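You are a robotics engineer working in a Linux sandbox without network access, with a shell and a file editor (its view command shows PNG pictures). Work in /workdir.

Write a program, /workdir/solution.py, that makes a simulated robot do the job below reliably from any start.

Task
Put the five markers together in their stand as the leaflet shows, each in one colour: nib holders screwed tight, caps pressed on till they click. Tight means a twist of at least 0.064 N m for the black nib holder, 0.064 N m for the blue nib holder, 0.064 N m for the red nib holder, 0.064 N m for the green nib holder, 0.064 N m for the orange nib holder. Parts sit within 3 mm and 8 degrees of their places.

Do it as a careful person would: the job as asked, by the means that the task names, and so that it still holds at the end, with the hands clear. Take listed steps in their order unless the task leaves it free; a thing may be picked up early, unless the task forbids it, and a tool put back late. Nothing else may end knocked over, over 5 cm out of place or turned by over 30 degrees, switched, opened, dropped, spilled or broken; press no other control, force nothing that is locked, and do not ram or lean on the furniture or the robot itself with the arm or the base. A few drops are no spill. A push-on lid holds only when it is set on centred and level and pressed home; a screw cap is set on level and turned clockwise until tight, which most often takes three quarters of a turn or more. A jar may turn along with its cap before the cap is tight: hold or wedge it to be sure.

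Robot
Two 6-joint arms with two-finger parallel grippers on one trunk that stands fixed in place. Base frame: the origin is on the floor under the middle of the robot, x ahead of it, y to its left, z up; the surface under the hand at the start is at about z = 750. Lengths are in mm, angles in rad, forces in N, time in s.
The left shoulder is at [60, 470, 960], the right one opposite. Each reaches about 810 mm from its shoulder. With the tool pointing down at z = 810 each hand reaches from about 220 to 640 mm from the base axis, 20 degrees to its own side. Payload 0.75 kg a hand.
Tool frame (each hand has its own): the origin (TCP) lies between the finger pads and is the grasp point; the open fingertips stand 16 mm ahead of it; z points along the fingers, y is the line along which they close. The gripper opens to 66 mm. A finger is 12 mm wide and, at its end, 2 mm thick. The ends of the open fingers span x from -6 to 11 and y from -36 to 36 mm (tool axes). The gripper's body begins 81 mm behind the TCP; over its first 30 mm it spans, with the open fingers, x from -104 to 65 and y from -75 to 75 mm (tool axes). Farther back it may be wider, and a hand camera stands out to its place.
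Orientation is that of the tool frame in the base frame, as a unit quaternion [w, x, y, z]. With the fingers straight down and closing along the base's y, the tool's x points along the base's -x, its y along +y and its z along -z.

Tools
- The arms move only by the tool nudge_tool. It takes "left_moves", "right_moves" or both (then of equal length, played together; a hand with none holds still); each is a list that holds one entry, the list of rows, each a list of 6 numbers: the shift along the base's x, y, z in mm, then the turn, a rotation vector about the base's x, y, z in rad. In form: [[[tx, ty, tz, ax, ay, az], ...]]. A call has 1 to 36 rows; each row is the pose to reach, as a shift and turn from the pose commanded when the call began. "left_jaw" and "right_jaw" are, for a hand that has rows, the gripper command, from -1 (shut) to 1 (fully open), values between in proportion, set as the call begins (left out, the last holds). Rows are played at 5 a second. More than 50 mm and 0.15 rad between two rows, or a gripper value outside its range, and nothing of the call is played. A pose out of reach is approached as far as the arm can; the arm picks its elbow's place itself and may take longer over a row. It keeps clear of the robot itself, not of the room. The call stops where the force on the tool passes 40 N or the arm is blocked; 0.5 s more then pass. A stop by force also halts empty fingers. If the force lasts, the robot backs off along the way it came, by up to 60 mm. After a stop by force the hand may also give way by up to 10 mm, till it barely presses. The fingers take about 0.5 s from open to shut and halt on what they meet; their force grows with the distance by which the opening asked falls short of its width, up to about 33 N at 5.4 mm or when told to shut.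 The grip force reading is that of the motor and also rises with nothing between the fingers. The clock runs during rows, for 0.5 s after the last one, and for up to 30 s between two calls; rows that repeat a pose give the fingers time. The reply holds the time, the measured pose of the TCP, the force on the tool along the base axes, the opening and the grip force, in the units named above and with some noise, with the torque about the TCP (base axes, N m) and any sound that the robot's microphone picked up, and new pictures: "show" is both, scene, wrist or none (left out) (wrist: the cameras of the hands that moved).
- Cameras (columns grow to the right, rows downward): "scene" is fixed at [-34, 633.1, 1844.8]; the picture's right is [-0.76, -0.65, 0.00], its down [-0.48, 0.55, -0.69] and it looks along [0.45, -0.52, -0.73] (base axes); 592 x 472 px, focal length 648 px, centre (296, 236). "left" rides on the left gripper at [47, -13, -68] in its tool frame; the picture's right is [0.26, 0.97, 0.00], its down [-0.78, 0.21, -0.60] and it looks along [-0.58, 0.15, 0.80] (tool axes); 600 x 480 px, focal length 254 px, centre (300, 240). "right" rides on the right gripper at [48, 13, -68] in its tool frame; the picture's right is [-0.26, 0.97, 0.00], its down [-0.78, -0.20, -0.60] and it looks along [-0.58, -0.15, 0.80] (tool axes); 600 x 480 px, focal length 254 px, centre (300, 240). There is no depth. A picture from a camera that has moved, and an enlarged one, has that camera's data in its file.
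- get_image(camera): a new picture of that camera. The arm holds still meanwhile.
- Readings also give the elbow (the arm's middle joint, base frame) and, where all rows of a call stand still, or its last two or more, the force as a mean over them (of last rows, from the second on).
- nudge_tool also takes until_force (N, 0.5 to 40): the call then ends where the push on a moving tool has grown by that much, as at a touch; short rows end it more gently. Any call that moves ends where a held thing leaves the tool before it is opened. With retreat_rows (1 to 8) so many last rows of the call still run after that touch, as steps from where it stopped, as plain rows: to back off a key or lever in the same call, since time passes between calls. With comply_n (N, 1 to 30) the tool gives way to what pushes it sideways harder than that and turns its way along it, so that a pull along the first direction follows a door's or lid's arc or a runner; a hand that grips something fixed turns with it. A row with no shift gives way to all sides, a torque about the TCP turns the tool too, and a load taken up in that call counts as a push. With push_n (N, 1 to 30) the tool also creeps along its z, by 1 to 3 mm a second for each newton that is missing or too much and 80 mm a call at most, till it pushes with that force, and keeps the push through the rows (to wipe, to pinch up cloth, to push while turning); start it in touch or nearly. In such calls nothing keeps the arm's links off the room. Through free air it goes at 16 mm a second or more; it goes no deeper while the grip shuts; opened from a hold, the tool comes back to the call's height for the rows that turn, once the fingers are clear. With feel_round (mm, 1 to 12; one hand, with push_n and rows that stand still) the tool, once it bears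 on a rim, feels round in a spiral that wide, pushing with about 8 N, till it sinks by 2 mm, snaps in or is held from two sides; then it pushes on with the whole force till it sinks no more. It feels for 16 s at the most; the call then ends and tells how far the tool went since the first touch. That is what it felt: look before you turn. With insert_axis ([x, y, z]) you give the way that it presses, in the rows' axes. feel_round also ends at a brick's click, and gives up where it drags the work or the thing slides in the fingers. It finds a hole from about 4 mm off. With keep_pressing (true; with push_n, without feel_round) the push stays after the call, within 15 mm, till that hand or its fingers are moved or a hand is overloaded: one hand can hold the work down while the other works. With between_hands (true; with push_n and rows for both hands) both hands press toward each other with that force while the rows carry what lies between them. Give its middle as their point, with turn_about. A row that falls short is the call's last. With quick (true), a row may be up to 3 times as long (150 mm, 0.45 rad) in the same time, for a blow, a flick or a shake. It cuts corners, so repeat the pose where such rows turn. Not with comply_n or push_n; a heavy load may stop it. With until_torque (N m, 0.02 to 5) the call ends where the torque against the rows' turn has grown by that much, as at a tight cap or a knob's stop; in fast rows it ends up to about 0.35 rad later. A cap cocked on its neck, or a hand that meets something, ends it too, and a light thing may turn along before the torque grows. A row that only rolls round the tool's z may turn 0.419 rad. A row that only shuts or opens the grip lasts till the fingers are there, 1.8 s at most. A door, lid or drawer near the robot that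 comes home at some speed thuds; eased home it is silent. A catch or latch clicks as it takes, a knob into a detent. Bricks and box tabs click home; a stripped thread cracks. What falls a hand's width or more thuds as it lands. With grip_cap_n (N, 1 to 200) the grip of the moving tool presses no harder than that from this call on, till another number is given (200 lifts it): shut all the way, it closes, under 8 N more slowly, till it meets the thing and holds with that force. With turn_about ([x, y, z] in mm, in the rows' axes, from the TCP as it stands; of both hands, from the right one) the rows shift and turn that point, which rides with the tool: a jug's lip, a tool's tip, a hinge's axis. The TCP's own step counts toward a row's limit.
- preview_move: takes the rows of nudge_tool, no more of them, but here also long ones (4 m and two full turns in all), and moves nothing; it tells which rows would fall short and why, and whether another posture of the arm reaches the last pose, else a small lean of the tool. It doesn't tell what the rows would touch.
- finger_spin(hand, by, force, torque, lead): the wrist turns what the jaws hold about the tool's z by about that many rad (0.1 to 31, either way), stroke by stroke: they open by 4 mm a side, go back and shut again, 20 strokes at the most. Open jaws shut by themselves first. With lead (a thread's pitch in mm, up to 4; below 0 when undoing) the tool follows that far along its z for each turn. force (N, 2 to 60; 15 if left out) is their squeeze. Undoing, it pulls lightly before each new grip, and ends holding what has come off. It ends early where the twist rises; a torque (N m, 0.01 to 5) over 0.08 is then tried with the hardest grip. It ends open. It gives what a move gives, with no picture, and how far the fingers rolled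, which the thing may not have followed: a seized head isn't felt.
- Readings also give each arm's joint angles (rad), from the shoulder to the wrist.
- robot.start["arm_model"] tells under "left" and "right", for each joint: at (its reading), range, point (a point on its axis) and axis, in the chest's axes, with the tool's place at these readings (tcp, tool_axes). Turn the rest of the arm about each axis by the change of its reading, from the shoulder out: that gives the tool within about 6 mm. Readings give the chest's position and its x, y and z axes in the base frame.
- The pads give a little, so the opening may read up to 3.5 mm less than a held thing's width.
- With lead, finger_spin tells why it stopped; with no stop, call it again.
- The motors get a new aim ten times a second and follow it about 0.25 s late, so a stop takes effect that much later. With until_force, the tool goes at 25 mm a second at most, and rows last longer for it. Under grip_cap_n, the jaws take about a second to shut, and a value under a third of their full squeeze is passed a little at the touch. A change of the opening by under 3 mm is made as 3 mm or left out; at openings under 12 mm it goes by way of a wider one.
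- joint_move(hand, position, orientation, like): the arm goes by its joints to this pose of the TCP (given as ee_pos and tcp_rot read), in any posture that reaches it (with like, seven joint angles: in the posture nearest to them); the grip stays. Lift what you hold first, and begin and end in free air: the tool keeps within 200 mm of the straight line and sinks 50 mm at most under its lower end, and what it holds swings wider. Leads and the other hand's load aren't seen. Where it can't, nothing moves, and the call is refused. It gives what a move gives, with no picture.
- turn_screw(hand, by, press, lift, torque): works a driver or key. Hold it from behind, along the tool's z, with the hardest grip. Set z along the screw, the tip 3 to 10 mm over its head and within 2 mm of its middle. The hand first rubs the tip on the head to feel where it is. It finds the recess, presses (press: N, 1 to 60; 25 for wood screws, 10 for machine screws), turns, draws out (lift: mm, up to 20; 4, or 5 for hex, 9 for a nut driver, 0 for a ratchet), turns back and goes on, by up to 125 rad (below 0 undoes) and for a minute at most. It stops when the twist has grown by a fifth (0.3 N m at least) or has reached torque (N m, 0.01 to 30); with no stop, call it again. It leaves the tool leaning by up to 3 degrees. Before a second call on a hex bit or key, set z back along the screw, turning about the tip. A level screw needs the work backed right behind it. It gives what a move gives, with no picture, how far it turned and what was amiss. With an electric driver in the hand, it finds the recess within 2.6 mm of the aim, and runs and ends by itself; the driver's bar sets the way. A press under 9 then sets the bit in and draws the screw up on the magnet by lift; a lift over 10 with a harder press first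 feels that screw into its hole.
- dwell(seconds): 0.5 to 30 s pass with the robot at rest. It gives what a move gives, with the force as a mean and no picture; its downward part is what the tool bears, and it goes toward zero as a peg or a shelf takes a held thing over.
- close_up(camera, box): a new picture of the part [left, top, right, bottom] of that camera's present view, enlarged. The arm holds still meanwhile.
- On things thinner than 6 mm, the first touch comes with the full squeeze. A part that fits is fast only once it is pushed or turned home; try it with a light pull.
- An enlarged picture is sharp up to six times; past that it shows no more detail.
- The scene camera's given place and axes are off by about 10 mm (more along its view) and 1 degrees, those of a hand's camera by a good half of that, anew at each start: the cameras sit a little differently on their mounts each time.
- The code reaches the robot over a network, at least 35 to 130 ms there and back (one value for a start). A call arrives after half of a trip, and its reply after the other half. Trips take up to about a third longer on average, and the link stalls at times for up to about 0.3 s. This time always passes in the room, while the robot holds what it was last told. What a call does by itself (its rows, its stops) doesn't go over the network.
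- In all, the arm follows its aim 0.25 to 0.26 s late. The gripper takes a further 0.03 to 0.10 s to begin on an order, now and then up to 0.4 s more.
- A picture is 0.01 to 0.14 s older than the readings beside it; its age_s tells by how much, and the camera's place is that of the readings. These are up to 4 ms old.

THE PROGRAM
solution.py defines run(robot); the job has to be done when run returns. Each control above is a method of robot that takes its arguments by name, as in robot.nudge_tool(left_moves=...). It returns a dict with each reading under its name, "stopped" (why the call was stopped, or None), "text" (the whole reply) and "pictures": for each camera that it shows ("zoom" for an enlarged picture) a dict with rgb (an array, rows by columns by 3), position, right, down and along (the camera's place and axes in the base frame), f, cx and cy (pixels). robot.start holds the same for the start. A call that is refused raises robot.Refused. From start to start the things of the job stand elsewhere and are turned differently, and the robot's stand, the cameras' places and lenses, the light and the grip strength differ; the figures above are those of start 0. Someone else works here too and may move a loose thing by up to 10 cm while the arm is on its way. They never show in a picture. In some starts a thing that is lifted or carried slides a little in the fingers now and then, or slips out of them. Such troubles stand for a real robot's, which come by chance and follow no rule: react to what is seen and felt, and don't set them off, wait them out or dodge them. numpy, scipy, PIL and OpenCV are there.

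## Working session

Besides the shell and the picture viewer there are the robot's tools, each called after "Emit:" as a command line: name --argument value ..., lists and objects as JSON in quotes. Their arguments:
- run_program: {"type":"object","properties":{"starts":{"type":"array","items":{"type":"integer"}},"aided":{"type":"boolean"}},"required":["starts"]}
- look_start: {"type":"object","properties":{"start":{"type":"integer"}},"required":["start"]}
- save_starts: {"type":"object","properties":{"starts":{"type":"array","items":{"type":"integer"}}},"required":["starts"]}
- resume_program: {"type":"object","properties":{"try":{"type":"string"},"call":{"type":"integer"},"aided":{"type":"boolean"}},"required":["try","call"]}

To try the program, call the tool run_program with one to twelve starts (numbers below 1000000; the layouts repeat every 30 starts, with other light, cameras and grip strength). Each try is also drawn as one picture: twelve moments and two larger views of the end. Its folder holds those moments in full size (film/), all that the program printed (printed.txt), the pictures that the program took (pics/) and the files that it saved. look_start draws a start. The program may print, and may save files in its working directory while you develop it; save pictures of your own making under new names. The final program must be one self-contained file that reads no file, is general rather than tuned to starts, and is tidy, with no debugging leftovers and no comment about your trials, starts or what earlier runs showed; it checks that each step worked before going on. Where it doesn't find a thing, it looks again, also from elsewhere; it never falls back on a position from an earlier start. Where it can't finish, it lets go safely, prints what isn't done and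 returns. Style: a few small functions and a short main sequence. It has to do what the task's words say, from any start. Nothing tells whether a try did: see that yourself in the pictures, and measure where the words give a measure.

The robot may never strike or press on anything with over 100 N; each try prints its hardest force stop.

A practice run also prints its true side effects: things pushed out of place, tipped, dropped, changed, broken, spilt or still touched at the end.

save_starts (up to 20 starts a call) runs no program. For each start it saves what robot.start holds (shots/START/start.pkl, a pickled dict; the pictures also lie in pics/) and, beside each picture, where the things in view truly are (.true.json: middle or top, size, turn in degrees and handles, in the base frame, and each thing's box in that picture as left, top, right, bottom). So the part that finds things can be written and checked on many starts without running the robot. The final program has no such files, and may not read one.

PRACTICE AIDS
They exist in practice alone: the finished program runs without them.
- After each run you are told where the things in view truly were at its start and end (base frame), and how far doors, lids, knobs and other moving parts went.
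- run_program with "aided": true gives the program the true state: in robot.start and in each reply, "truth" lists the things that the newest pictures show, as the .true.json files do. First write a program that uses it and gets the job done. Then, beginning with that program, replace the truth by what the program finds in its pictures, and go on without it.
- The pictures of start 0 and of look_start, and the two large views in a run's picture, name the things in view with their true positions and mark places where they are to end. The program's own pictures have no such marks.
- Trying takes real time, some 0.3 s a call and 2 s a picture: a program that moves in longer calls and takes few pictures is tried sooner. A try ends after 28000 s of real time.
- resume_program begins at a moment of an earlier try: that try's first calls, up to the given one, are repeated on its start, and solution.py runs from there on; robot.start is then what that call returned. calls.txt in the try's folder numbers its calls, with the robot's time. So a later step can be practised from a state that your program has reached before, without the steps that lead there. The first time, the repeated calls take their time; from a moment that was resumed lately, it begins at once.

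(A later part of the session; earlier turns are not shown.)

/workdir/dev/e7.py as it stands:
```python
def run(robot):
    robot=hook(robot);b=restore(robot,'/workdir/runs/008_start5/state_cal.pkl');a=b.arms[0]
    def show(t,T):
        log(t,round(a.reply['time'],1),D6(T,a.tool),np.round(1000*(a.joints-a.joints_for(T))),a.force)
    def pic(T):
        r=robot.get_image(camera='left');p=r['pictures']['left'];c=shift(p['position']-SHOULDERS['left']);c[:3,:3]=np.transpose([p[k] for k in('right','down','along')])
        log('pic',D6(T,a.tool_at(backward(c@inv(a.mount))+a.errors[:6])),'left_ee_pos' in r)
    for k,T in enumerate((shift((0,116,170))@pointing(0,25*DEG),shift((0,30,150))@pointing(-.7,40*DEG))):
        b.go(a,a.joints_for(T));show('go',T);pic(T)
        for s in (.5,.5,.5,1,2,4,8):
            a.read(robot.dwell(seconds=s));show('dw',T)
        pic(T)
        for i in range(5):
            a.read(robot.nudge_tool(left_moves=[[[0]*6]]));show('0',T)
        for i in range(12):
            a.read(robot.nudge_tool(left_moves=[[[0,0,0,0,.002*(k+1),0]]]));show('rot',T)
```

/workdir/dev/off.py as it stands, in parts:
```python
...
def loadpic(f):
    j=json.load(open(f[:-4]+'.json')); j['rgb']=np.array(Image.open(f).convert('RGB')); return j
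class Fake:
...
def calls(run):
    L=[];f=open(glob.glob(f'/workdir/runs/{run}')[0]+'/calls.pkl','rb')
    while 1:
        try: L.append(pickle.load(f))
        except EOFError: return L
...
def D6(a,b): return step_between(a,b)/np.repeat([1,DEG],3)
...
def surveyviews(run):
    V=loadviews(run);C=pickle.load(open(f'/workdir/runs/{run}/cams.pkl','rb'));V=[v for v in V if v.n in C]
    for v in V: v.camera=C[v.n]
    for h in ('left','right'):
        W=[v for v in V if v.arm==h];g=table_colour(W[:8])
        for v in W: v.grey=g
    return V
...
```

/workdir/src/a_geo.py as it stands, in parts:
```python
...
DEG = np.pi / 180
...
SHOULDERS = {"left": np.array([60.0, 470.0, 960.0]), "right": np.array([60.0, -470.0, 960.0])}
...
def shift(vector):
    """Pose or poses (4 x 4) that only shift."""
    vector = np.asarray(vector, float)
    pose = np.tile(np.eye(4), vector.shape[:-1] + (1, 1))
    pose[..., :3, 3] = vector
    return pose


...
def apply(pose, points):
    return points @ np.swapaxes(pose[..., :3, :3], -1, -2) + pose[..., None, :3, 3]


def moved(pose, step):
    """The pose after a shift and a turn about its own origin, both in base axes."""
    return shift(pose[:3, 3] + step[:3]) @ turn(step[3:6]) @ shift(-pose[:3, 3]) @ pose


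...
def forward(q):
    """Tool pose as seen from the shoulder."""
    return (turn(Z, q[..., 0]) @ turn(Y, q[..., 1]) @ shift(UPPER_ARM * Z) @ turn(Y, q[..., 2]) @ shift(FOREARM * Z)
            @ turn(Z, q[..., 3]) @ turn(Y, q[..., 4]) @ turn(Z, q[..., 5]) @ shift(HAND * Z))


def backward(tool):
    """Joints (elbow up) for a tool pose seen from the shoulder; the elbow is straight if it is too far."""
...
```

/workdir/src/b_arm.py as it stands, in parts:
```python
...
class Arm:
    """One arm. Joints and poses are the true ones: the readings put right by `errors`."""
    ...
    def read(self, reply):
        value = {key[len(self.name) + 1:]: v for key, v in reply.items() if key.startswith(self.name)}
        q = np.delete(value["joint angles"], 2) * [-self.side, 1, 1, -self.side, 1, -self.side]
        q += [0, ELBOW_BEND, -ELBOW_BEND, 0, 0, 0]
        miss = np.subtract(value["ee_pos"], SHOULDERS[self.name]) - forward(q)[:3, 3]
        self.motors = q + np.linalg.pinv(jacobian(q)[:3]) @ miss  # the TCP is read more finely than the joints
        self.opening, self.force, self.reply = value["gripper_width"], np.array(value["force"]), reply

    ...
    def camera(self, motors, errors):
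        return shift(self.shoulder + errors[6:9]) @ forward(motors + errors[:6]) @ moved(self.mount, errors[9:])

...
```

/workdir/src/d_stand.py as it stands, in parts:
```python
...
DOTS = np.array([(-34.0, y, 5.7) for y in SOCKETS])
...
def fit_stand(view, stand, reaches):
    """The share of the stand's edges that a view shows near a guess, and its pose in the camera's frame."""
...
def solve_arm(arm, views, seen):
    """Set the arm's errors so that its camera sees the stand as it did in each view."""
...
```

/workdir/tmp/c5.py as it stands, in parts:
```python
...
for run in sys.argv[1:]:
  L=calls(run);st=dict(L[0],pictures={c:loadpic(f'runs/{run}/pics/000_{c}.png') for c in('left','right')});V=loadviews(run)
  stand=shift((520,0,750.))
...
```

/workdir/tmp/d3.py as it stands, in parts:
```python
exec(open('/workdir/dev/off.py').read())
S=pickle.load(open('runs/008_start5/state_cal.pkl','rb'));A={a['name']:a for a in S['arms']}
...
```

```bash
cd /workdir && cat > tmp/d4.py <<'E'
exec(open('/workdir/dev/off.py').read())
def cam(p,h):
    c=shift(p['position']-SHOULDERS[h]);c[:3,:3]=Rotation.from_matrix(np.transpose([p[k] for k in('right','down','along')])).as_matrix();return c
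for run in ('008_start5','008_start13','008_start3'):
  L=calls(run);st=dict(L[0],pictures={c:loadpic(f'runs/{run}/pics/000_{c}.png') for c in('left','right')});V=surveyviews(run);S=pickle.load(open(f'runs/{run}/state_cal.pkl','rb'))
  for k,h in enumerate(('left','right')):
    a=Arm(Fake(st),h);W=[v for v in V if v.arm==h]
    M=np.array([D6(a.mount,inv(forward(v.motors))@cam(v.picture,h)) for v in W]);print(run,h,'mount',M.mean(0),M.std(0))
    seen=[fit_stand(v,np.eye(4),(3,2,2))[1] for v in W[:8]]
    for mode in (0,1):
        if mode:
            for v in W: v.motors=backward(cam(v.picture,h)@inv(a.mount))
        a.errors=S['arms'][k]['errors'];solve_arm(a,W[:8],seen);print('   ',np.array([abs(apply(v.camera@p,DOTS)-DOTS).max() for v,p in zip(W,seen)]),a.errors/np.r_[[DEG]*6,[1]*6,[DEG]*3])
    if run=='008_start5' and k==0:
      C=forward(a.motors)
      for d in L[1:]:
        n,kw=d['call']
        if h+'_moves' in kw:
            C=moved(C,np.array(kw[h+'_moves'][0][-1]));a.read(d);print(d['n'],len(kw[h+'_moves'][0]),np.round(1000*(backward(C)-a.motors)),D6(forward(a.motors),C),d['text'][:d['text'].index('time')][:80])
E
python tmp/d4.py
```

```text
008_start5 left mount [-0.79 -0.33 -0.4  -0.01  0.   -0.  ] [1.11 0.56 0.62 0.11 0.08 0.07]
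    [0.5  0.3  2.81 0.45 0.29 0.37 0.13 0.23] [ 0.86  0.01 -0.08 -3.32  1.52 -2.4  10.64  4.48  0.14  0.2  -1.51  2.94 -0.2  -0.65 -0.01]
    [0.32 0.57 0.24 0.45 0.63 0.4  0.52 0.1 ] [ 0.88 -0.53  0.25 -3.26  1.48 -2.27 11.46  3.46 -2.6   1.2  -1.1   3.9  -0.25 -0.59 -0.02]
2 34 [  0. -40.  67.  -2. -65.  -1.] [ 0.69 -1.22  3.81 -1.68 -1.36 -0.32] 
4 36 [  4. -18. -10.  -5.   8.   5.] [ 1.88 -0.27 13.82 -1.04 -0.89 -0.15] 
5 23 [  5. -20.  15. -85. -24.  77.] [ 3.05 -0.66 10.51 -2.17 -1.65  0.64] 
7 36 [ -2.  22. -44.   5.  25.   3.] [ 1.49 -1.77  1.12  0.2  -0.33  0.56] 
9 19 [ -5.  10.  -7.  50.  -8. -52.] [ 2.35  0.08 -3.5   0.74 -0.18  0.72] 
11 35 [ -1.   2.  11.  19. -30. -21.] [-0.3  -3.25 -2.61 -0.97 -0.37 -0.77] 
13 34 [ -2. -13. -10.  -4.   8.  -4.] [ 0.57 -2.18 10.17 -1.15 -0.38  0.5 ] 
15 21 [ -5.  11. -17.   8.   4.  -4.] [ 0.69 -2.48 -1.5   0.33 -0.22 -0.29] 
17 14 [ -4. -22.  -4.  21.   4. -21.] [ 1.31 -0.55 14.97 -0.9  -1.43  0.54] 
19 12 [-10.   1.  -6.  25.   4. -35.] [ 0.54 -2.56  2.56 -0.26 -0.57  0.47] 
21 25 [  1.  19. -35. -13.  16.  -3.] [ 3.02 -2.13  1.26 -0.79  0.11 -0.22] 
23 14 [ -4. -16. -10.   1.  15.   9.] [ 0.69 -0.92 10.44 -0.02 -1.07 -0.99] 
25 23 [ -2.  18. -12.   9.   8.  -5.] [ 1.72 -0.68 -3.43  0.9  -0.1   0.15] 
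27 12 [ -3.  10. -22.  16.   2. -13.] [ 4.06 -1.55  3.18  0.16 -1.4   0.37] 
29 28 [ -2.  16. -20.  -8.  10.  -1.] [ 2.1  -1.55 -1.96 -0.62  0.09 -0.32] 
31 12 [  6. -21.  -6. -16.   6.  18.] [ 3.15  0.61 15.4  -0.86 -1.91 -0.3 ] 
33 30 [ -1.  17. -22.   6.  13.  -3.] [ 1.54 -0.69 -1.43  0.27 -0.36  0.59] 
35 19 [-0. -3.  8.  1. -3. -1.] [-1.38  0.78 -1.67  0.12  0.1   0.07] 
008_start5 right mount [ 0.77 -0.46 -0.01 -0.02 -0.04  0.01] [0.4  0.39 0.3  0.06 0.05 0.04]
    [0.32 0.12 0.41 0.21 0.22 0.49 0.43 0.93] [-0.07  0.34 -0.58 -0.07 -1.96 -1.04 -5.27 -0.56 -0.48  1.41  5.45 -1.85  0.11 -0.06 -0.05]
    [0.38 0.29 0.43 0.28 0.45 0.35 0.38 1.28] [-0.39  0.21 -0.5   0.05 -1.93 -1.4  -7.4   1.15 -0.7   1.03  5.8  -1.25  0.05 -0.07 -0.06]
008_start13 left mount [ 1.55  0.08  0.02  0.1   0.04 -0.03] [0.75 0.66 0.33 0.05 0.06 0.04]
    [0.45 0.46 0.7  0.89 1.19 0.66 0.36 0.4 ] [-1.32  0.51 -0.42  6.4   0.37 -0.67  0.98 -9.76 -2.93 -2.93  0.32 -0.87  0.19 -0.29 -0.  ]
    [0.67 0.58 0.73 0.72 0.38 0.59 0.79 0.4 ] [-1.63  0.44 -0.37  6.36  0.32 -0.89  2.08 -7.37 -2.21 -4.39  1.32  0.27  0.24 -0.22 -0.01]
008_start13 right mount [ 0.3   0.56 -0.29  0.12 -0.04  0.08] [0.63 0.57 0.36 0.05 0.05 0.05]
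    [0.51 0.43 0.5  0.44 0.38 0.25 0.8  0.45] [-0.24 -0.05 -0.08  1.2  -1.01 -4.18  1.97 -1.72 -0.77  5.1  -1.93 -4.29  0.25  0.29 -0.02]
    [0.38 0.28 0.38 0.58 0.16 0.22 0.48 0.18] [-0.24 -0.09 -0.1   1.12 -0.99 -4.26  1.3  -1.1  -0.59  4.46 -2.09 -3.43  0.23  0.4  -0.02]
008_start3 left mount [ 0.67 -0.89  0.2  -0.05 -0.06 -0.05] [0.59 1.05 0.69 0.09 0.11 0.05]
    [0.89 0.27 2.84 0.57 0.49 0.45 0.66 1.5 ] [  0.97   0.51  -1.33  -2.31  -3.1   -0.38 -63.96   3.34  -1.55   0.39  -3.65  -1.67   0.14  -0.59   0.02]
    [0.52 0.58 3.15 0.74 0.93 0.36 0.55 1.25] [  1.01   0.23  -1.12  -2.22  -3.12  -0.3  -64.76   1.78  -2.86  -0.09  -3.03  -1.42   0.11  -0.6    0.02]
008_start3 right mount [ 0.65  0.47 -0.08  0.01 -0.24 -0.04] [0.3  0.86 0.38 0.04 0.13 0.08]
    [0.78 0.8  0.57 0.31 0.66 0.88 0.44 1.01] [ -0.87  -0.48   0.02   3.38  -0.81   1.69 -47.89  -3.94  -2.19   4.     0.21   9.84   0.33  -0.28   0.02]
    [1.11 0.7  0.83 0.36 0.35 0.62 0.41 1.34] [ -0.86  -0.47  -0.04   3.36  -0.76   1.76 -47.81  -2.95  -1.66   3.03  -0.33   9.96   0.24  -0.03   0.03]
```

```bash
cd /workdir && ls && wc -l src/*.py dev/*.py && cat build.sh && cat src/a_geo.py src/b_arm.py
```

```text
__pycache__
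build.sh
dev
lg
pics
runs
shots
solution.py
src
start0
sv
tmp
   81 src/a_geo.py
  146 src/b_arm.py
  105 src/c_view.py
  108 src/d_stand.py
  185 src/e_parts.py
  124 src/f_bench.py
   11 src/g_hands.py
   30 dev/base0.py
   20 dev/base1.py
   22 dev/e1.py
   47 dev/e2.py
   15 dev/e3.py
   15 dev/e4.py
   11 dev/e5.py
   11 dev/e6.py
   16 dev/e7.py
   41 dev/hook.py
   25 dev/kin.py
   54 dev/off.py
    7 dev/sub.py
   34 dev/vis0.py
   46 dev/x.py
 1154 total
#!/bin/bash
cd /workdir; if [ -n "$1" ]; then cat src/*.py dev/hook.py "$@" > solution.py; else cat src/*.py > solution.py; fi; python -m py_compile solution.py
import functools
import itertools

import cv2
import numpy as np
from numpy.linalg import inv, norm
from scipy.optimize import least_squares
from scipy.spatial.distance import cdist
from scipy.spatial.transform import Rotation

# ---------------------------------------------------------------- poses and kinematics

X, Y, Z = np.eye(3)
DEG = np.pi / 180
UPPER_ARM, FOREARM, HAND, ELBOW_BEND = 305.85, 300.0, 199.74, 0.196
SHOULDERS = {"left": np.array([60.0, 470.0, 960.0]), "right": np.array([60.0, -470.0, 960.0])}
TABLE_MIDDLE = np.array([520.0, 0.0, 750.0])  # base frame: where the search for the stand begins


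def shift(vector):
    """Pose or poses (4 x 4) that only shift."""
    vector = np.asarray(vector, float)
    pose = np.tile(np.eye(4), vector.shape[:-1] + (1, 1))
    pose[..., :3, 3] = vector
    return pose


def turn(axis, angle=1.0):
    """Pose or poses that only turn."""
    vector = np.multiply.outer(angle, axis)
    pose = shift(0 * vector)
    pose[..., :3, :3] = Rotation.from_rotvec(vector.reshape(-1, 3)).as_matrix().reshape(vector.shape + (3,))
    return pose


def apply(pose, points):
    return points @ np.swapaxes(pose[..., :3, :3], -1, -2) + pose[..., None, :3, 3]


def moved(pose, step):
    """The pose after a shift and a turn about its own origin, both in base axes."""
    return shift(pose[:3, 3] + step[:3]) @ turn(step[3:6]) @ shift(-pose[:3, 3]) @ pose


def step_between(start, end):
    return np.r_[end[:3, 3] - start[:3, 3], Rotation.from_matrix(end[:3, :3] @ start[:3, :3].T).as_rotvec()]


def unit(vectors):
    return vectors / np.maximum(norm(vectors, axis=-1, keepdims=True), 1e-9)


def forward(q):
    """Tool pose as seen from the shoulder."""
    return (turn(Z, q[..., 0]) @ turn(Y, q[..., 1]) @ shift(UPPER_ARM * Z) @ turn(Y, q[..., 2]) @ shift(FOREARM * Z)
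            @ turn(Z, q[..., 3]) @ turn(Y, q[..., 4]) @ turn(Z, q[..., 5]) @ shift(HAND * Z))


def backward(tool):
    """Joints (elbow up) for a tool pose seen from the shoulder; the elbow is straight if it is too far."""
    wrist = tool[..., :3, 3] - HAND * tool[..., :3, 2]
    far = norm(wrist, axis=-1)
    elbow = np.arccos(np.clip((far ** 2 - UPPER_ARM ** 2 - FOREARM ** 2) / (2 * UPPER_ARM * FOREARM), -1, 1))
    lean = np.arccos(wrist[..., 2] / far) - np.arctan2(FOREARM * np.sin(elbow), UPPER_ARM + FOREARM * np.cos(elbow))
    waist = np.arctan2(wrist[..., 1], wrist[..., 0])
    m = turn(Y, -lean - elbow) @ turn(Z, -waist) @ tool
    return np.stack([waist, lean, elbow, np.arctan2(m[..., 1, 2], m[..., 0, 2]),
                     np.arccos(np.clip(m[..., 2, 2], -1, 1)), np.arctan2(m[..., 2, 1], -m[..., 2, 0])], -1)


def jacobian(q):
    tools = forward(q + np.vstack([np.zeros(6), 1e-5 * np.eye(6)]))
    return np.transpose([step_between(tools[0], tool) for tool in tools[1:]]) / 1e-5


def joint_room(q):
    """How far (rad) the joints are from their stops and from a straight elbow or wrist."""
    low, high = np.array([-2.0, -1.0, 0.2, -2.7, 0.25, -2.8]), np.array([2.0, 1.38, 2.6, 2.7, 2.0, 2.8])
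    return np.minimum(q - low, high - q).min(-1)


# ---------------------------------------------------------------- the arms

FULL_OPENING = 66.0
FRICTION_LAG = np.array([3, 13, 8, 3, 3, 3]) / 1000  # rad by which a moving joint trails its command
STIFFNESS = np.array([150, 265, 227, 78, 80, 20]) * 1000.0  # N mm / rad
# Cuts through a finger: z, its span in x and its span in y beyond the opening.
FINGER = np.array([(-74, -23, 19, 7.5, 28), (-52, -30, 28, 7.5, 27), (-32, -22, 22, 5.5, 22), (16, -2, 8, 0, 1.5)])
# Balls (x, y, z, radius) round the gripper's rail, its two cameras and the wrist.
HAND_BALLS = np.array([(x, y, -88, 20) for x in (-12, 12) for y in range(-63, 64, 21)]
                      + [(51, y, -84, 19) for y in (-13, 13)] + [(x, 0, -112, 34) for x in (-92, -60)]
                      + [(0, 0, z, 45) for z in (-135, -170, -205)])


def finger_points(opening, side):
    """Points on one finger in the tool frame."""
    cuts = [[np.interp(z, FINGER[:, 0], column) for column in FINGER.T] for z in (16, 8, 0, -10, -20, -32, -52, -74)]
    return np.array([(x, side * (opening / 2 + y), z) for z, x0, x1, y0, y1 in cuts
                     for x in np.linspace(x0, x1, 3) for y in (y0, y1)])


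def row_count(start, end, pace):
    """Rows needed between two sets of joints at `pace` mm (or a three-hundredth of it in rad) a row."""
    tools = forward(np.linspace(start, end, 5))
    steps = np.array([step_between(a, b) for a, b in zip(tools, tools[1:])])
    return int(4 * max(norm(steps[:, :3], axis=1).max(), 330 * norm(steps[:, 3:], axis=1).max()) / pace) + 1


class Arm:
    """One arm. Joints and poses are the true ones: the readings put right by `errors`."""

    def __init__(self, robot, name):
        self.robot, self.name = robot, name
        self.side = 1 if name == "left" else -1
        self.shoulder = SHOULDERS[name] - TABLE_MIDDLE
        self.errors = np.zeros(15)  # joint zeros, shoulder shift, camera shift and turn
        self.lag = np.zeros(6)  # commanded less measured joints
        self.grey = np.full(3, 128.0)  # the table's colour in this hand's pictures
        self.load = self.grip = None  # the part in the fingers and its pose in the tool frame
        self.read(robot.start)
        picture = robot.start["pictures"][name]
        camera = shift(picture["position"] - SHOULDERS[name])
        camera[:3, :3] = np.transpose([picture[axis] for axis in ("right", "down", "along")])
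        self.mount = moved(np.eye(4), step_between(np.eye(4), inv(forward(self.motors)) @ camera))

    def read(self, reply):
        value = {key[len(self.name) + 1:]: v for key, v in reply.items() if key.startswith(self.name)}
        q = np.delete(value["joint angles"], 2) * [-self.side, 1, 1, -self.side, 1, -self.side]
        q += [0, ELBOW_BEND, -ELBOW_BEND, 0, 0, 0]
        miss = np.subtract(value["ee_pos"], SHOULDERS[self.name]) - forward(q)[:3, 3]
        self.motors = q + np.linalg.pinv(jacobian(q)[:3]) @ miss  # the TCP is read more finely than the joints
        self.opening, self.force, self.reply = value["gripper_width"], np.array(value["force"]), reply

    @property
    def joints(self):
        return self.motors + self.errors[:6]

    @property
    def tool(self):
        return self.tool_at(self.joints)

    def tool_at(self, q):
        return shift(self.shoulder + self.errors[6:9]) @ forward(q)

    def joints_for(self, tool):
        return backward(shift(-self.shoulder - self.errors[6:9]) @ tool)

    def camera(self, motors, errors):
        return shift(self.shoulder + errors[6:9]) @ forward(motors + errors[:6]) @ moved(self.mount, errors[9:])

    def balls(self, q, opening):
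        """Middles and radii of balls that cover the hand, its load and the forearm, for each row of joints."""
        points = [finger_points(opening, side) for side in (-1, 1)]
        if self.load:
            points.append(apply(self.grip, self.load.shape.hull))
        balls = np.vstack([np.pad(np.vstack(points), ((0, 0), (0, 1))), HAND_BALLS])
        forearm = np.outer(-HAND - np.arange(40, FOREARM, 40), Z)
        middles = apply(self.tool_at(q), balls[:, :3]), apply(self.tool_at(q * (1, 1, 1, 0, 0, 0)), forearm)
        return np.concatenate(middles, -2), np.r_[balls[:, 3], np.full(len(forearm), 40)]

    def command(self, aims, opening=None, **options):
        """Send joint commands, one a row."""
        aims = np.array([self.joints + self.lag, *aims])
        path = np.vstack([np.linspace(a, b, row_count(a, b, 48) + 1)[1:] for a, b in zip(aims, aims[1:])])
        start = forward(aims[0] - self.errors[:6])
        rows = [step_between(start, tool).tolist() for tool in forward(path - self.errors[:6])]
        if opening is not None:
            options[self.name + "_jaw"] = 2 * opening / FULL_OPENING - 1
        self.read(self.robot.nudge_tool(**{self.name + "_moves": [rows]}, **options))
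        self.lag = aims[-1] - self.joints

    def travel(self, path, **options):
        """Follow joint targets through free air, leading each joint by its friction."""
        for first in range(0, len(path), 30):
            start, piece = self.joints, path[first:first + 30]
            lag, aims = np.clip(self.lag, -FRICTION_LAG, FRICTION_LAG), []
            for before, q in zip([start, *piece], piece):
                lag = np.clip(lag + (q - before) * FRICTION_LAG / 0.002, -FRICTION_LAG, FRICTION_LAG)
                aims.append(q + lag)
            self.command(aims + aims[-1:], **options)
            self.lag = np.where(abs(self.joints - start) > 0.003, lag, np.clip(self.lag, -FRICTION_LAG, FRICTION_LAG))

    def creep(self, point, steps, **options):
        """Add small shifts of a point (tool frame) to the command: sideways by the wrist, which sticks least."""
        slopes = jacobian(self.joints)
        swing = slopes[:2, 3:5] + np.cross(slopes[3:, 3:5].T, self.tool[:3, :3] @ point).T[:2]
        changes = np.outer(np.array(steps)[:, 2], inv(slopes)[:, 2])
        changes[:, 3:5] += np.array(steps)[:, :2] @ swing @ inv(swing.T @ swing + 900 * np.eye(2))
        self.command(self.joints + self.lag + changes, **options)

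    def set_jaws(self, opening, squeeze=200):
        self.command([self.joints + self.lag] * 3, opening, grip_cap_n=squeeze)

    def line_to(self, tool, pace):
        """Joint targets along a straight line, `pace` mm apart."""
        start = self.tool
        step = step_between(start, tool)
        count = int(max(norm(step[:3]), 300 * abs(self.joints_for(tool) - self.joints).max()) / pace) + 1
        return self.joints_for(np.array([moved(start, step * (k + 1) / count) for k in range(count)]))

    def move(self, tool, pace=25, within=None, **options):
        """Go straight to a tool pose and, if asked, correct until it is met within so many mm."""
        self.travel(self.line_to(tool, pace), **options)
        for _ in range(6 if within else 0):
            if norm(step_between(self.tool, tool) * [1, 1, 0.4, 60, 60, 30]) < within:
                break
            self.travel([self.joints_for(tool)])

    def look(self, around=None):
        """A picture from the hand, enlarged to just take in the given points."""
        camera = self.camera(self.motors, self.errors)
        if around is None:
            picture = self.robot.get_image(camera=self.name)["pictures"][self.name]
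        else:
            whole = self.robot.start["pictures"][self.name]
            size = np.array(whole["rgb"].shape[1::-1])
            seen = np.clip(project(whole, apply(inv(camera), around)), 0, size)
            half = size * np.clip((np.ptp(seen, axis=0) / size).max(), 1 / 5, 1) / 2
            middle = np.clip((seen.min(0) + seen.max(0)) / 2, half, size - half)
            box = np.r_[middle - half, middle + half].tolist()
            picture = self.robot.close_up(camera=self.name, box=box)["pictures"]["zoom"]
        view = View(picture, camera, self.motors, self.grey)
        for side in (-1, 1):
            view.hide(apply(self.tool, finger_points(self.opening, side)))
        return view
```

```bash
cd /workdir && cat src/c_view.py src/d_stand.py
```

```text
# ---------------------------------------------------------------- pictures and edge fitting

COLOURS = ("black", "blue", "red", "green", "orange")
# Middle and half width of each hue (degrees), and the saturation at which it begins to count.
HUES = {"blue": (218, 25, 0.17), "red": (356, 13, 0.13), "green": (125, 40, 0.09), "orange": (22, 11, 0.22)}


def project(picture, points):
    return points[..., :2] / np.maximum(points[..., 2:], 1.0) * picture["f"] + (picture["cx"], picture["cy"])


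def sample(image, pixels):
    flat = np.float32(np.clip(pixels, -9, 9999) - 0.5).reshape(-1, pixels.shape[-2], 2)
    return np.float32(cv2.remap(image, flat, None, cv2.INTER_LINEAR)).reshape(pixels.shape[:-1] + image.shape[2:])


def ramp(values, start, end):
    return np.clip((values - start) / (end - start), 0, 1)


class View:
    """A picture with its camera's true pose. `free` is 1 where nothing known blocks the sight."""

    def __init__(self, picture, camera, motors, grey):
        self.picture, self.camera, self.motors, self.grey = picture, camera, motors, grey
        self.rgb = cv2.GaussianBlur(picture["rgb"], (0, 0), 0.7)
        self.free = np.pad(np.ones(np.subtract(self.rgb.shape[:2], 8), np.uint8), 4)

    def tints(self):
        """For each colour, a picture of how much (0 to 255) each pixel has it."""
        hue, saturation, value = cv2.split(cv2.cvtColor(np.float32(self.rgb / self.grey), cv2.COLOR_RGB2HSV))
        tints = {name: ramp(abs((hue - middle + 180) % 360 - 180), width + 3, width - 3)
                 * ramp(saturation, pale, pale + 0.18) * ramp(saturation * value, 0.04, 0.1)
                 for name, (middle, width, pale) in HUES.items()}
        tints["black"] = ramp(saturation * value, 0.15, 0.08) * ramp(value, 0.8, 0.35)
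        return {name: np.uint8(255 * tint) for name, tint in tints.items()}

    def scale(self, point):
        """Pixels to the mm at a point."""
        return self.picture["f"] / norm(point - self.camera[:3, 3])

    def pixels(self, points):
        return project(self.picture, apply(inv(self.camera), points))

    def hide(self, corners):
        hull = cv2.convexHull(np.int32(self.pixels(corners)))
        cv2.fillConvexPoly(self.free, hull, 0)
        cv2.polylines(self.free, [hull], True, 0, int(self.picture["f"] / 40))

    def trace(self, edges, pose):
        """Pixels and normals of edges (rows of point, direction, sign) on a thing posed in the camera's frame."""
        pixels = project(self.picture, apply(pose, edges[:, :3]))
        along = unit(project(self.picture, apply(pose, edges[:, :3] + 0.1 * edges[:, 3:6])) - pixels)
        return pixels, along[..., ::-1] * (-1, 1)

    def match(self, edges, pose, reach):
        """For each edge, the strongest step in the picture within `reach` pixels: (points, pixels, normals)."""
        pixels, normals = self.trace(edges, pose)
        steps = np.arange(-reach - 2, reach + 3)
        lines = pixels[:, None] + steps[:, None] * normals[:, None]
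        profile = sum(sample(self.rgb, lines + k * normals[:, None, ::-1] * (1, -1)) for k in (-1, 0, 1)) / 3
        slope = profile[:, 2:] - profile[:, :-2]
        height = norm(slope, axis=2) * (edges[:, 6:7] * slope.sum(2) <= 0)
        best = (height * np.exp(-0.5 * (steps[1:-1] / reach) ** 2))[:, 1:-1].argmax(1) + 1
        before, peak, after = (height[np.arange(len(best)), best + k] for k in (-1, 0, 1))
        offset = steps[best + 1] + 0.5 * (after - before) / np.maximum(2 * peak - before - after, 1e-6)
        found = pixels + offset[:, None] * normals
        good = (peak >= np.maximum(before, after)) & (peak > 8) & (sample(self.free, found) > 0.99)
        return edges[good, :3], found[good], normals[good]


def plan_grid(half_x, half_y, pitch, height):
    return np.dstack(np.meshgrid(np.arange(-half_x, half_x, pitch), np.arange(-half_y, half_y, pitch), height, indexing="ij"))


def table_colour(views):
    spots = [view.pixels(plan_grid(160, 400, 8, 0)) for view in views]
    return np.median(np.vstack([sample(view.rgb, at)[sample(view.free, at) > 0] for view, at in zip(views, spots)]), 0)


def fit(views, outline, place, guess, spread, reaches):
    """Adjust numbers so that a thing's outline meets the edges in the views.

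    place(numbers) is the thing's pose in each camera's frame; spread is how far the numbers may be from zero.
    Returns the numbers and the misses of the matched edges in pixels.
    """
    numbers = np.array(guess, float)
    for reach in reaches:
        matches = [view.match(outline(inv(pose)[:3, 3]), pose, reach) for view, pose in zip(views, place(numbers))]

        def misses(trial):
            return np.concatenate([((project(view.picture, apply(pose, points)) - found) * normals).sum(1)
                                   for view, pose, (points, found, normals) in zip(views, place(trial), matches)])

        miss = misses(numbers)
        slopes = np.transpose([misses(numbers + nudge / 100) - miss for nudge in np.diag(spread)]) * 100
        for _ in range(4):
            weighted = slopes.T * (2 / reach) ** 2 / (1 + (4 * miss / reach) ** 2)
            pull = weighted @ miss + numbers / spread
            numbers = numbers - spread * np.linalg.solve(weighted @ slopes + np.eye(len(spread)), pull)
            miss = misses(numbers)
    return numbers, miss


# ---------------------------------------------------------------- the stand, and calibrating on it

SOCKETS = 58.0 * np.arange(2, -3, -1)  # along the stand's y
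SOCKET_HALF, SOCKET_FLOOR = 11.4, 5.0
BLOCK, BASE = (23.85, 144.85, 35.0), (45.0, 155.0, 5.0)  # half length, half width, height
DOT_RADIUS = 8.85
DOTS = np.array([(-34.0, y, 5.7) for y in SOCKETS])
ARM_SPREAD = np.r_[np.array([20, 0.4, 0.4, 4, 4, 4]) * DEG, 200, 200, 4, 4, 4, 4, np.full(3, 0.4 * DEG)]


def box_corners(half_x, half_y, height):
    return np.array([(x * half_x, y * half_y, z) for z in (height, 0) for x, y in ((-1, -1), (1, -1), (1, 1), (-1, 1))])


def loop_edges(corners, sign):
    """Edges along a polygon; sign is 1 if it is brighter inside, -1 if darker, 0 if either."""
    return [(*(a + (b - a) * t), *unit(b - a), sign) for a, b in zip(corners, np.roll(corners, -1, 0))
            for t in np.linspace(0, 1, int(1.3 * norm(b - a) ** 0.5) + 1)[1:-1]]


def stand_edges():
    ring = turn(Z, np.arange(16) * np.pi / 8)[:, :3, 0] * DOT_RADIUS / np.cos(np.pi / 16)
    edges = loop_edges(box_corners(*BLOCK)[:4], 0) + loop_edges(box_corners(*BASE)[:4], -1)
    for y, dot in zip(SOCKETS, DOTS):
        edges += loop_edges(box_corners(SOCKET_HALF, SOCKET_HALF, BLOCK[2])[:4] + y * Y, -1) + loop_edges(ring + dot, 1)
    return np.array(edges)


STAND_EDGES = stand_edges()


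def stand_outline(eye):
    """The stand's edges without those behind its block and the base's rims that face the eye."""
    points, along = STAND_EDGES[:, :3], STAND_EDGES[:, 3:6]
    rays = (eye - points) / (eye - points)[:, 2:]
    passed = points + np.linspace(3, 30, 6)[:, None, None] * rays
    hidden = (abs(passed[..., :2]) < np.add(BLOCK[:2], 3)).all(2).any(0) & (points[:, 2] < BLOCK[2])
    facing = (points[:, 2] == BASE[2]) & (np.cross(rays, along)[:, 2] > 0)
    return STAND_EDGES[~hidden & ~facing]


def find_row(view, mark, height):
    """Lines of sight to the best row of five marks (a plan in mm) at a height, from left to right."""
    grid = plan_grid(190, 380, 1, height)
    plan = np.log(sample(view.rgb.min(2) * view.free, view.pixels(grid)) + 20)
    likeness = np.pad(cv2.matchTemplate(plan, np.float32(mark), cv2.TM_CCOEFF_NORMED), len(mark) // 2)
    peaks = np.argwhere((likeness == cv2.dilate(likeness, np.ones((15, 15)))) & (likeness > 0.25))
    peaks = peaks[np.argsort(-likeness[tuple(peaks.T)])[:40]]
    best, best_rays = 0, None
    for a, b in itertools.permutations(peaks, 2):
        if a[1] - b[1] > 150 and 0.8 < norm(a - b) / np.ptp(SOCKETS) < 1.25:
            gaps = cdist(np.linspace(a, b, 5), peaks)
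            row = tuple(peaks[gaps.argmin(1)].T)
            if gaps.min(1).max() < 10 and likeness[row].sum() > best:
                best, best_rays = likeness[row].sum(), unit(grid[row] - view.camera[:3, 3])
    return best_rays


def row_pose(eye, rays):
    """The level pose of the row, of the sockets' pitch, that meets five lines of sight."""
    terms = np.vstack([np.kron([1, y / 100], np.eye(3) - np.outer(ray, ray)) for y, ray in zip(SOCKETS, rays)])
    row = np.linalg.svd(terms)[2][-1]
    middle, along = np.split(row * np.sign(row[4]) / norm(row[3:]), 2)
    pose, across = shift(eye + 100 * middle), unit(np.cross(along, Z))
    pose[:3, :3] = np.transpose([across, along, np.cross(across, along)])
    return pose


def fit_stand(view, stand, reaches):
    """The share of the stand's edges that a view shows near a guess, and its pose in the camera's frame."""
    def place(step):
        return [inv(view.camera) @ moved(stand, step)]

    step, miss = fit([view], stand_outline, place, np.zeros(6), np.repeat([20, 0.1], 3), reaches)
    pixels, _ = view.trace(stand_outline(inv(place(step)[0])[:3, 3]), place(step)[0])
    return (abs(miss) < 0.5).sum() / max(sample(view.free, pixels).sum(), 150), place(step)[0]


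def spot_stand(view, guess):
    """The stand's pose in the camera's frame, found by its sockets, by its dots or near a guess; else None."""
    plan = np.mgrid[-16:17, -16:17]
    dot = np.exp(-0.5 * (norm(plan, axis=0) - DOT_RADIUS + 0.8) ** 2)[4:-4, 4:-4]
    guesses = [guess]
    for mark, middle in ((dot, DOTS[2]), (abs(plan).max(0) > SOCKET_HALF, BLOCK[2] * Z)):
        rays = find_row(view, mark, middle[2])
        if rays is not None:
            guesses += list(row_pose(view.camera[:3, 3], rays) @ turn(Y, [-0.07, 0, 0.07]) @ shift(-middle))
    share, pose = max((fit_stand(view, stand, (6, 5, 4, 3, 2, 2)) for stand in guesses), key=lambda found: found[0])
    spot_stand.share = share
    return pose if share > 0.65 else None


def solve_arm(arm, views, seen):
    """Set the arm's errors so that its camera sees the stand as it did in each view."""
    motors, corners = np.array([view.motors for view in views]), box_corners(*BLOCK)[:4]

    def place(errors):
        return inv(arm.camera(motors, errors))

    def misses(scaled):
        return np.r_[(apply(place(scaled * ARM_SPREAD), corners) - apply(np.array(seen), corners)).ravel(), scaled]

    rough = least_squares(misses, arm.errors / ARM_SPREAD, loss="soft_l1", xtol=1e-3).x * ARM_SPREAD
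    arm.errors, _ = fit(views, stand_outline, place, rough, ARM_SPREAD, (4, 2, 2))
    for view in views:
        view.camera = arm.camera(view.motors, arm.errors)
```

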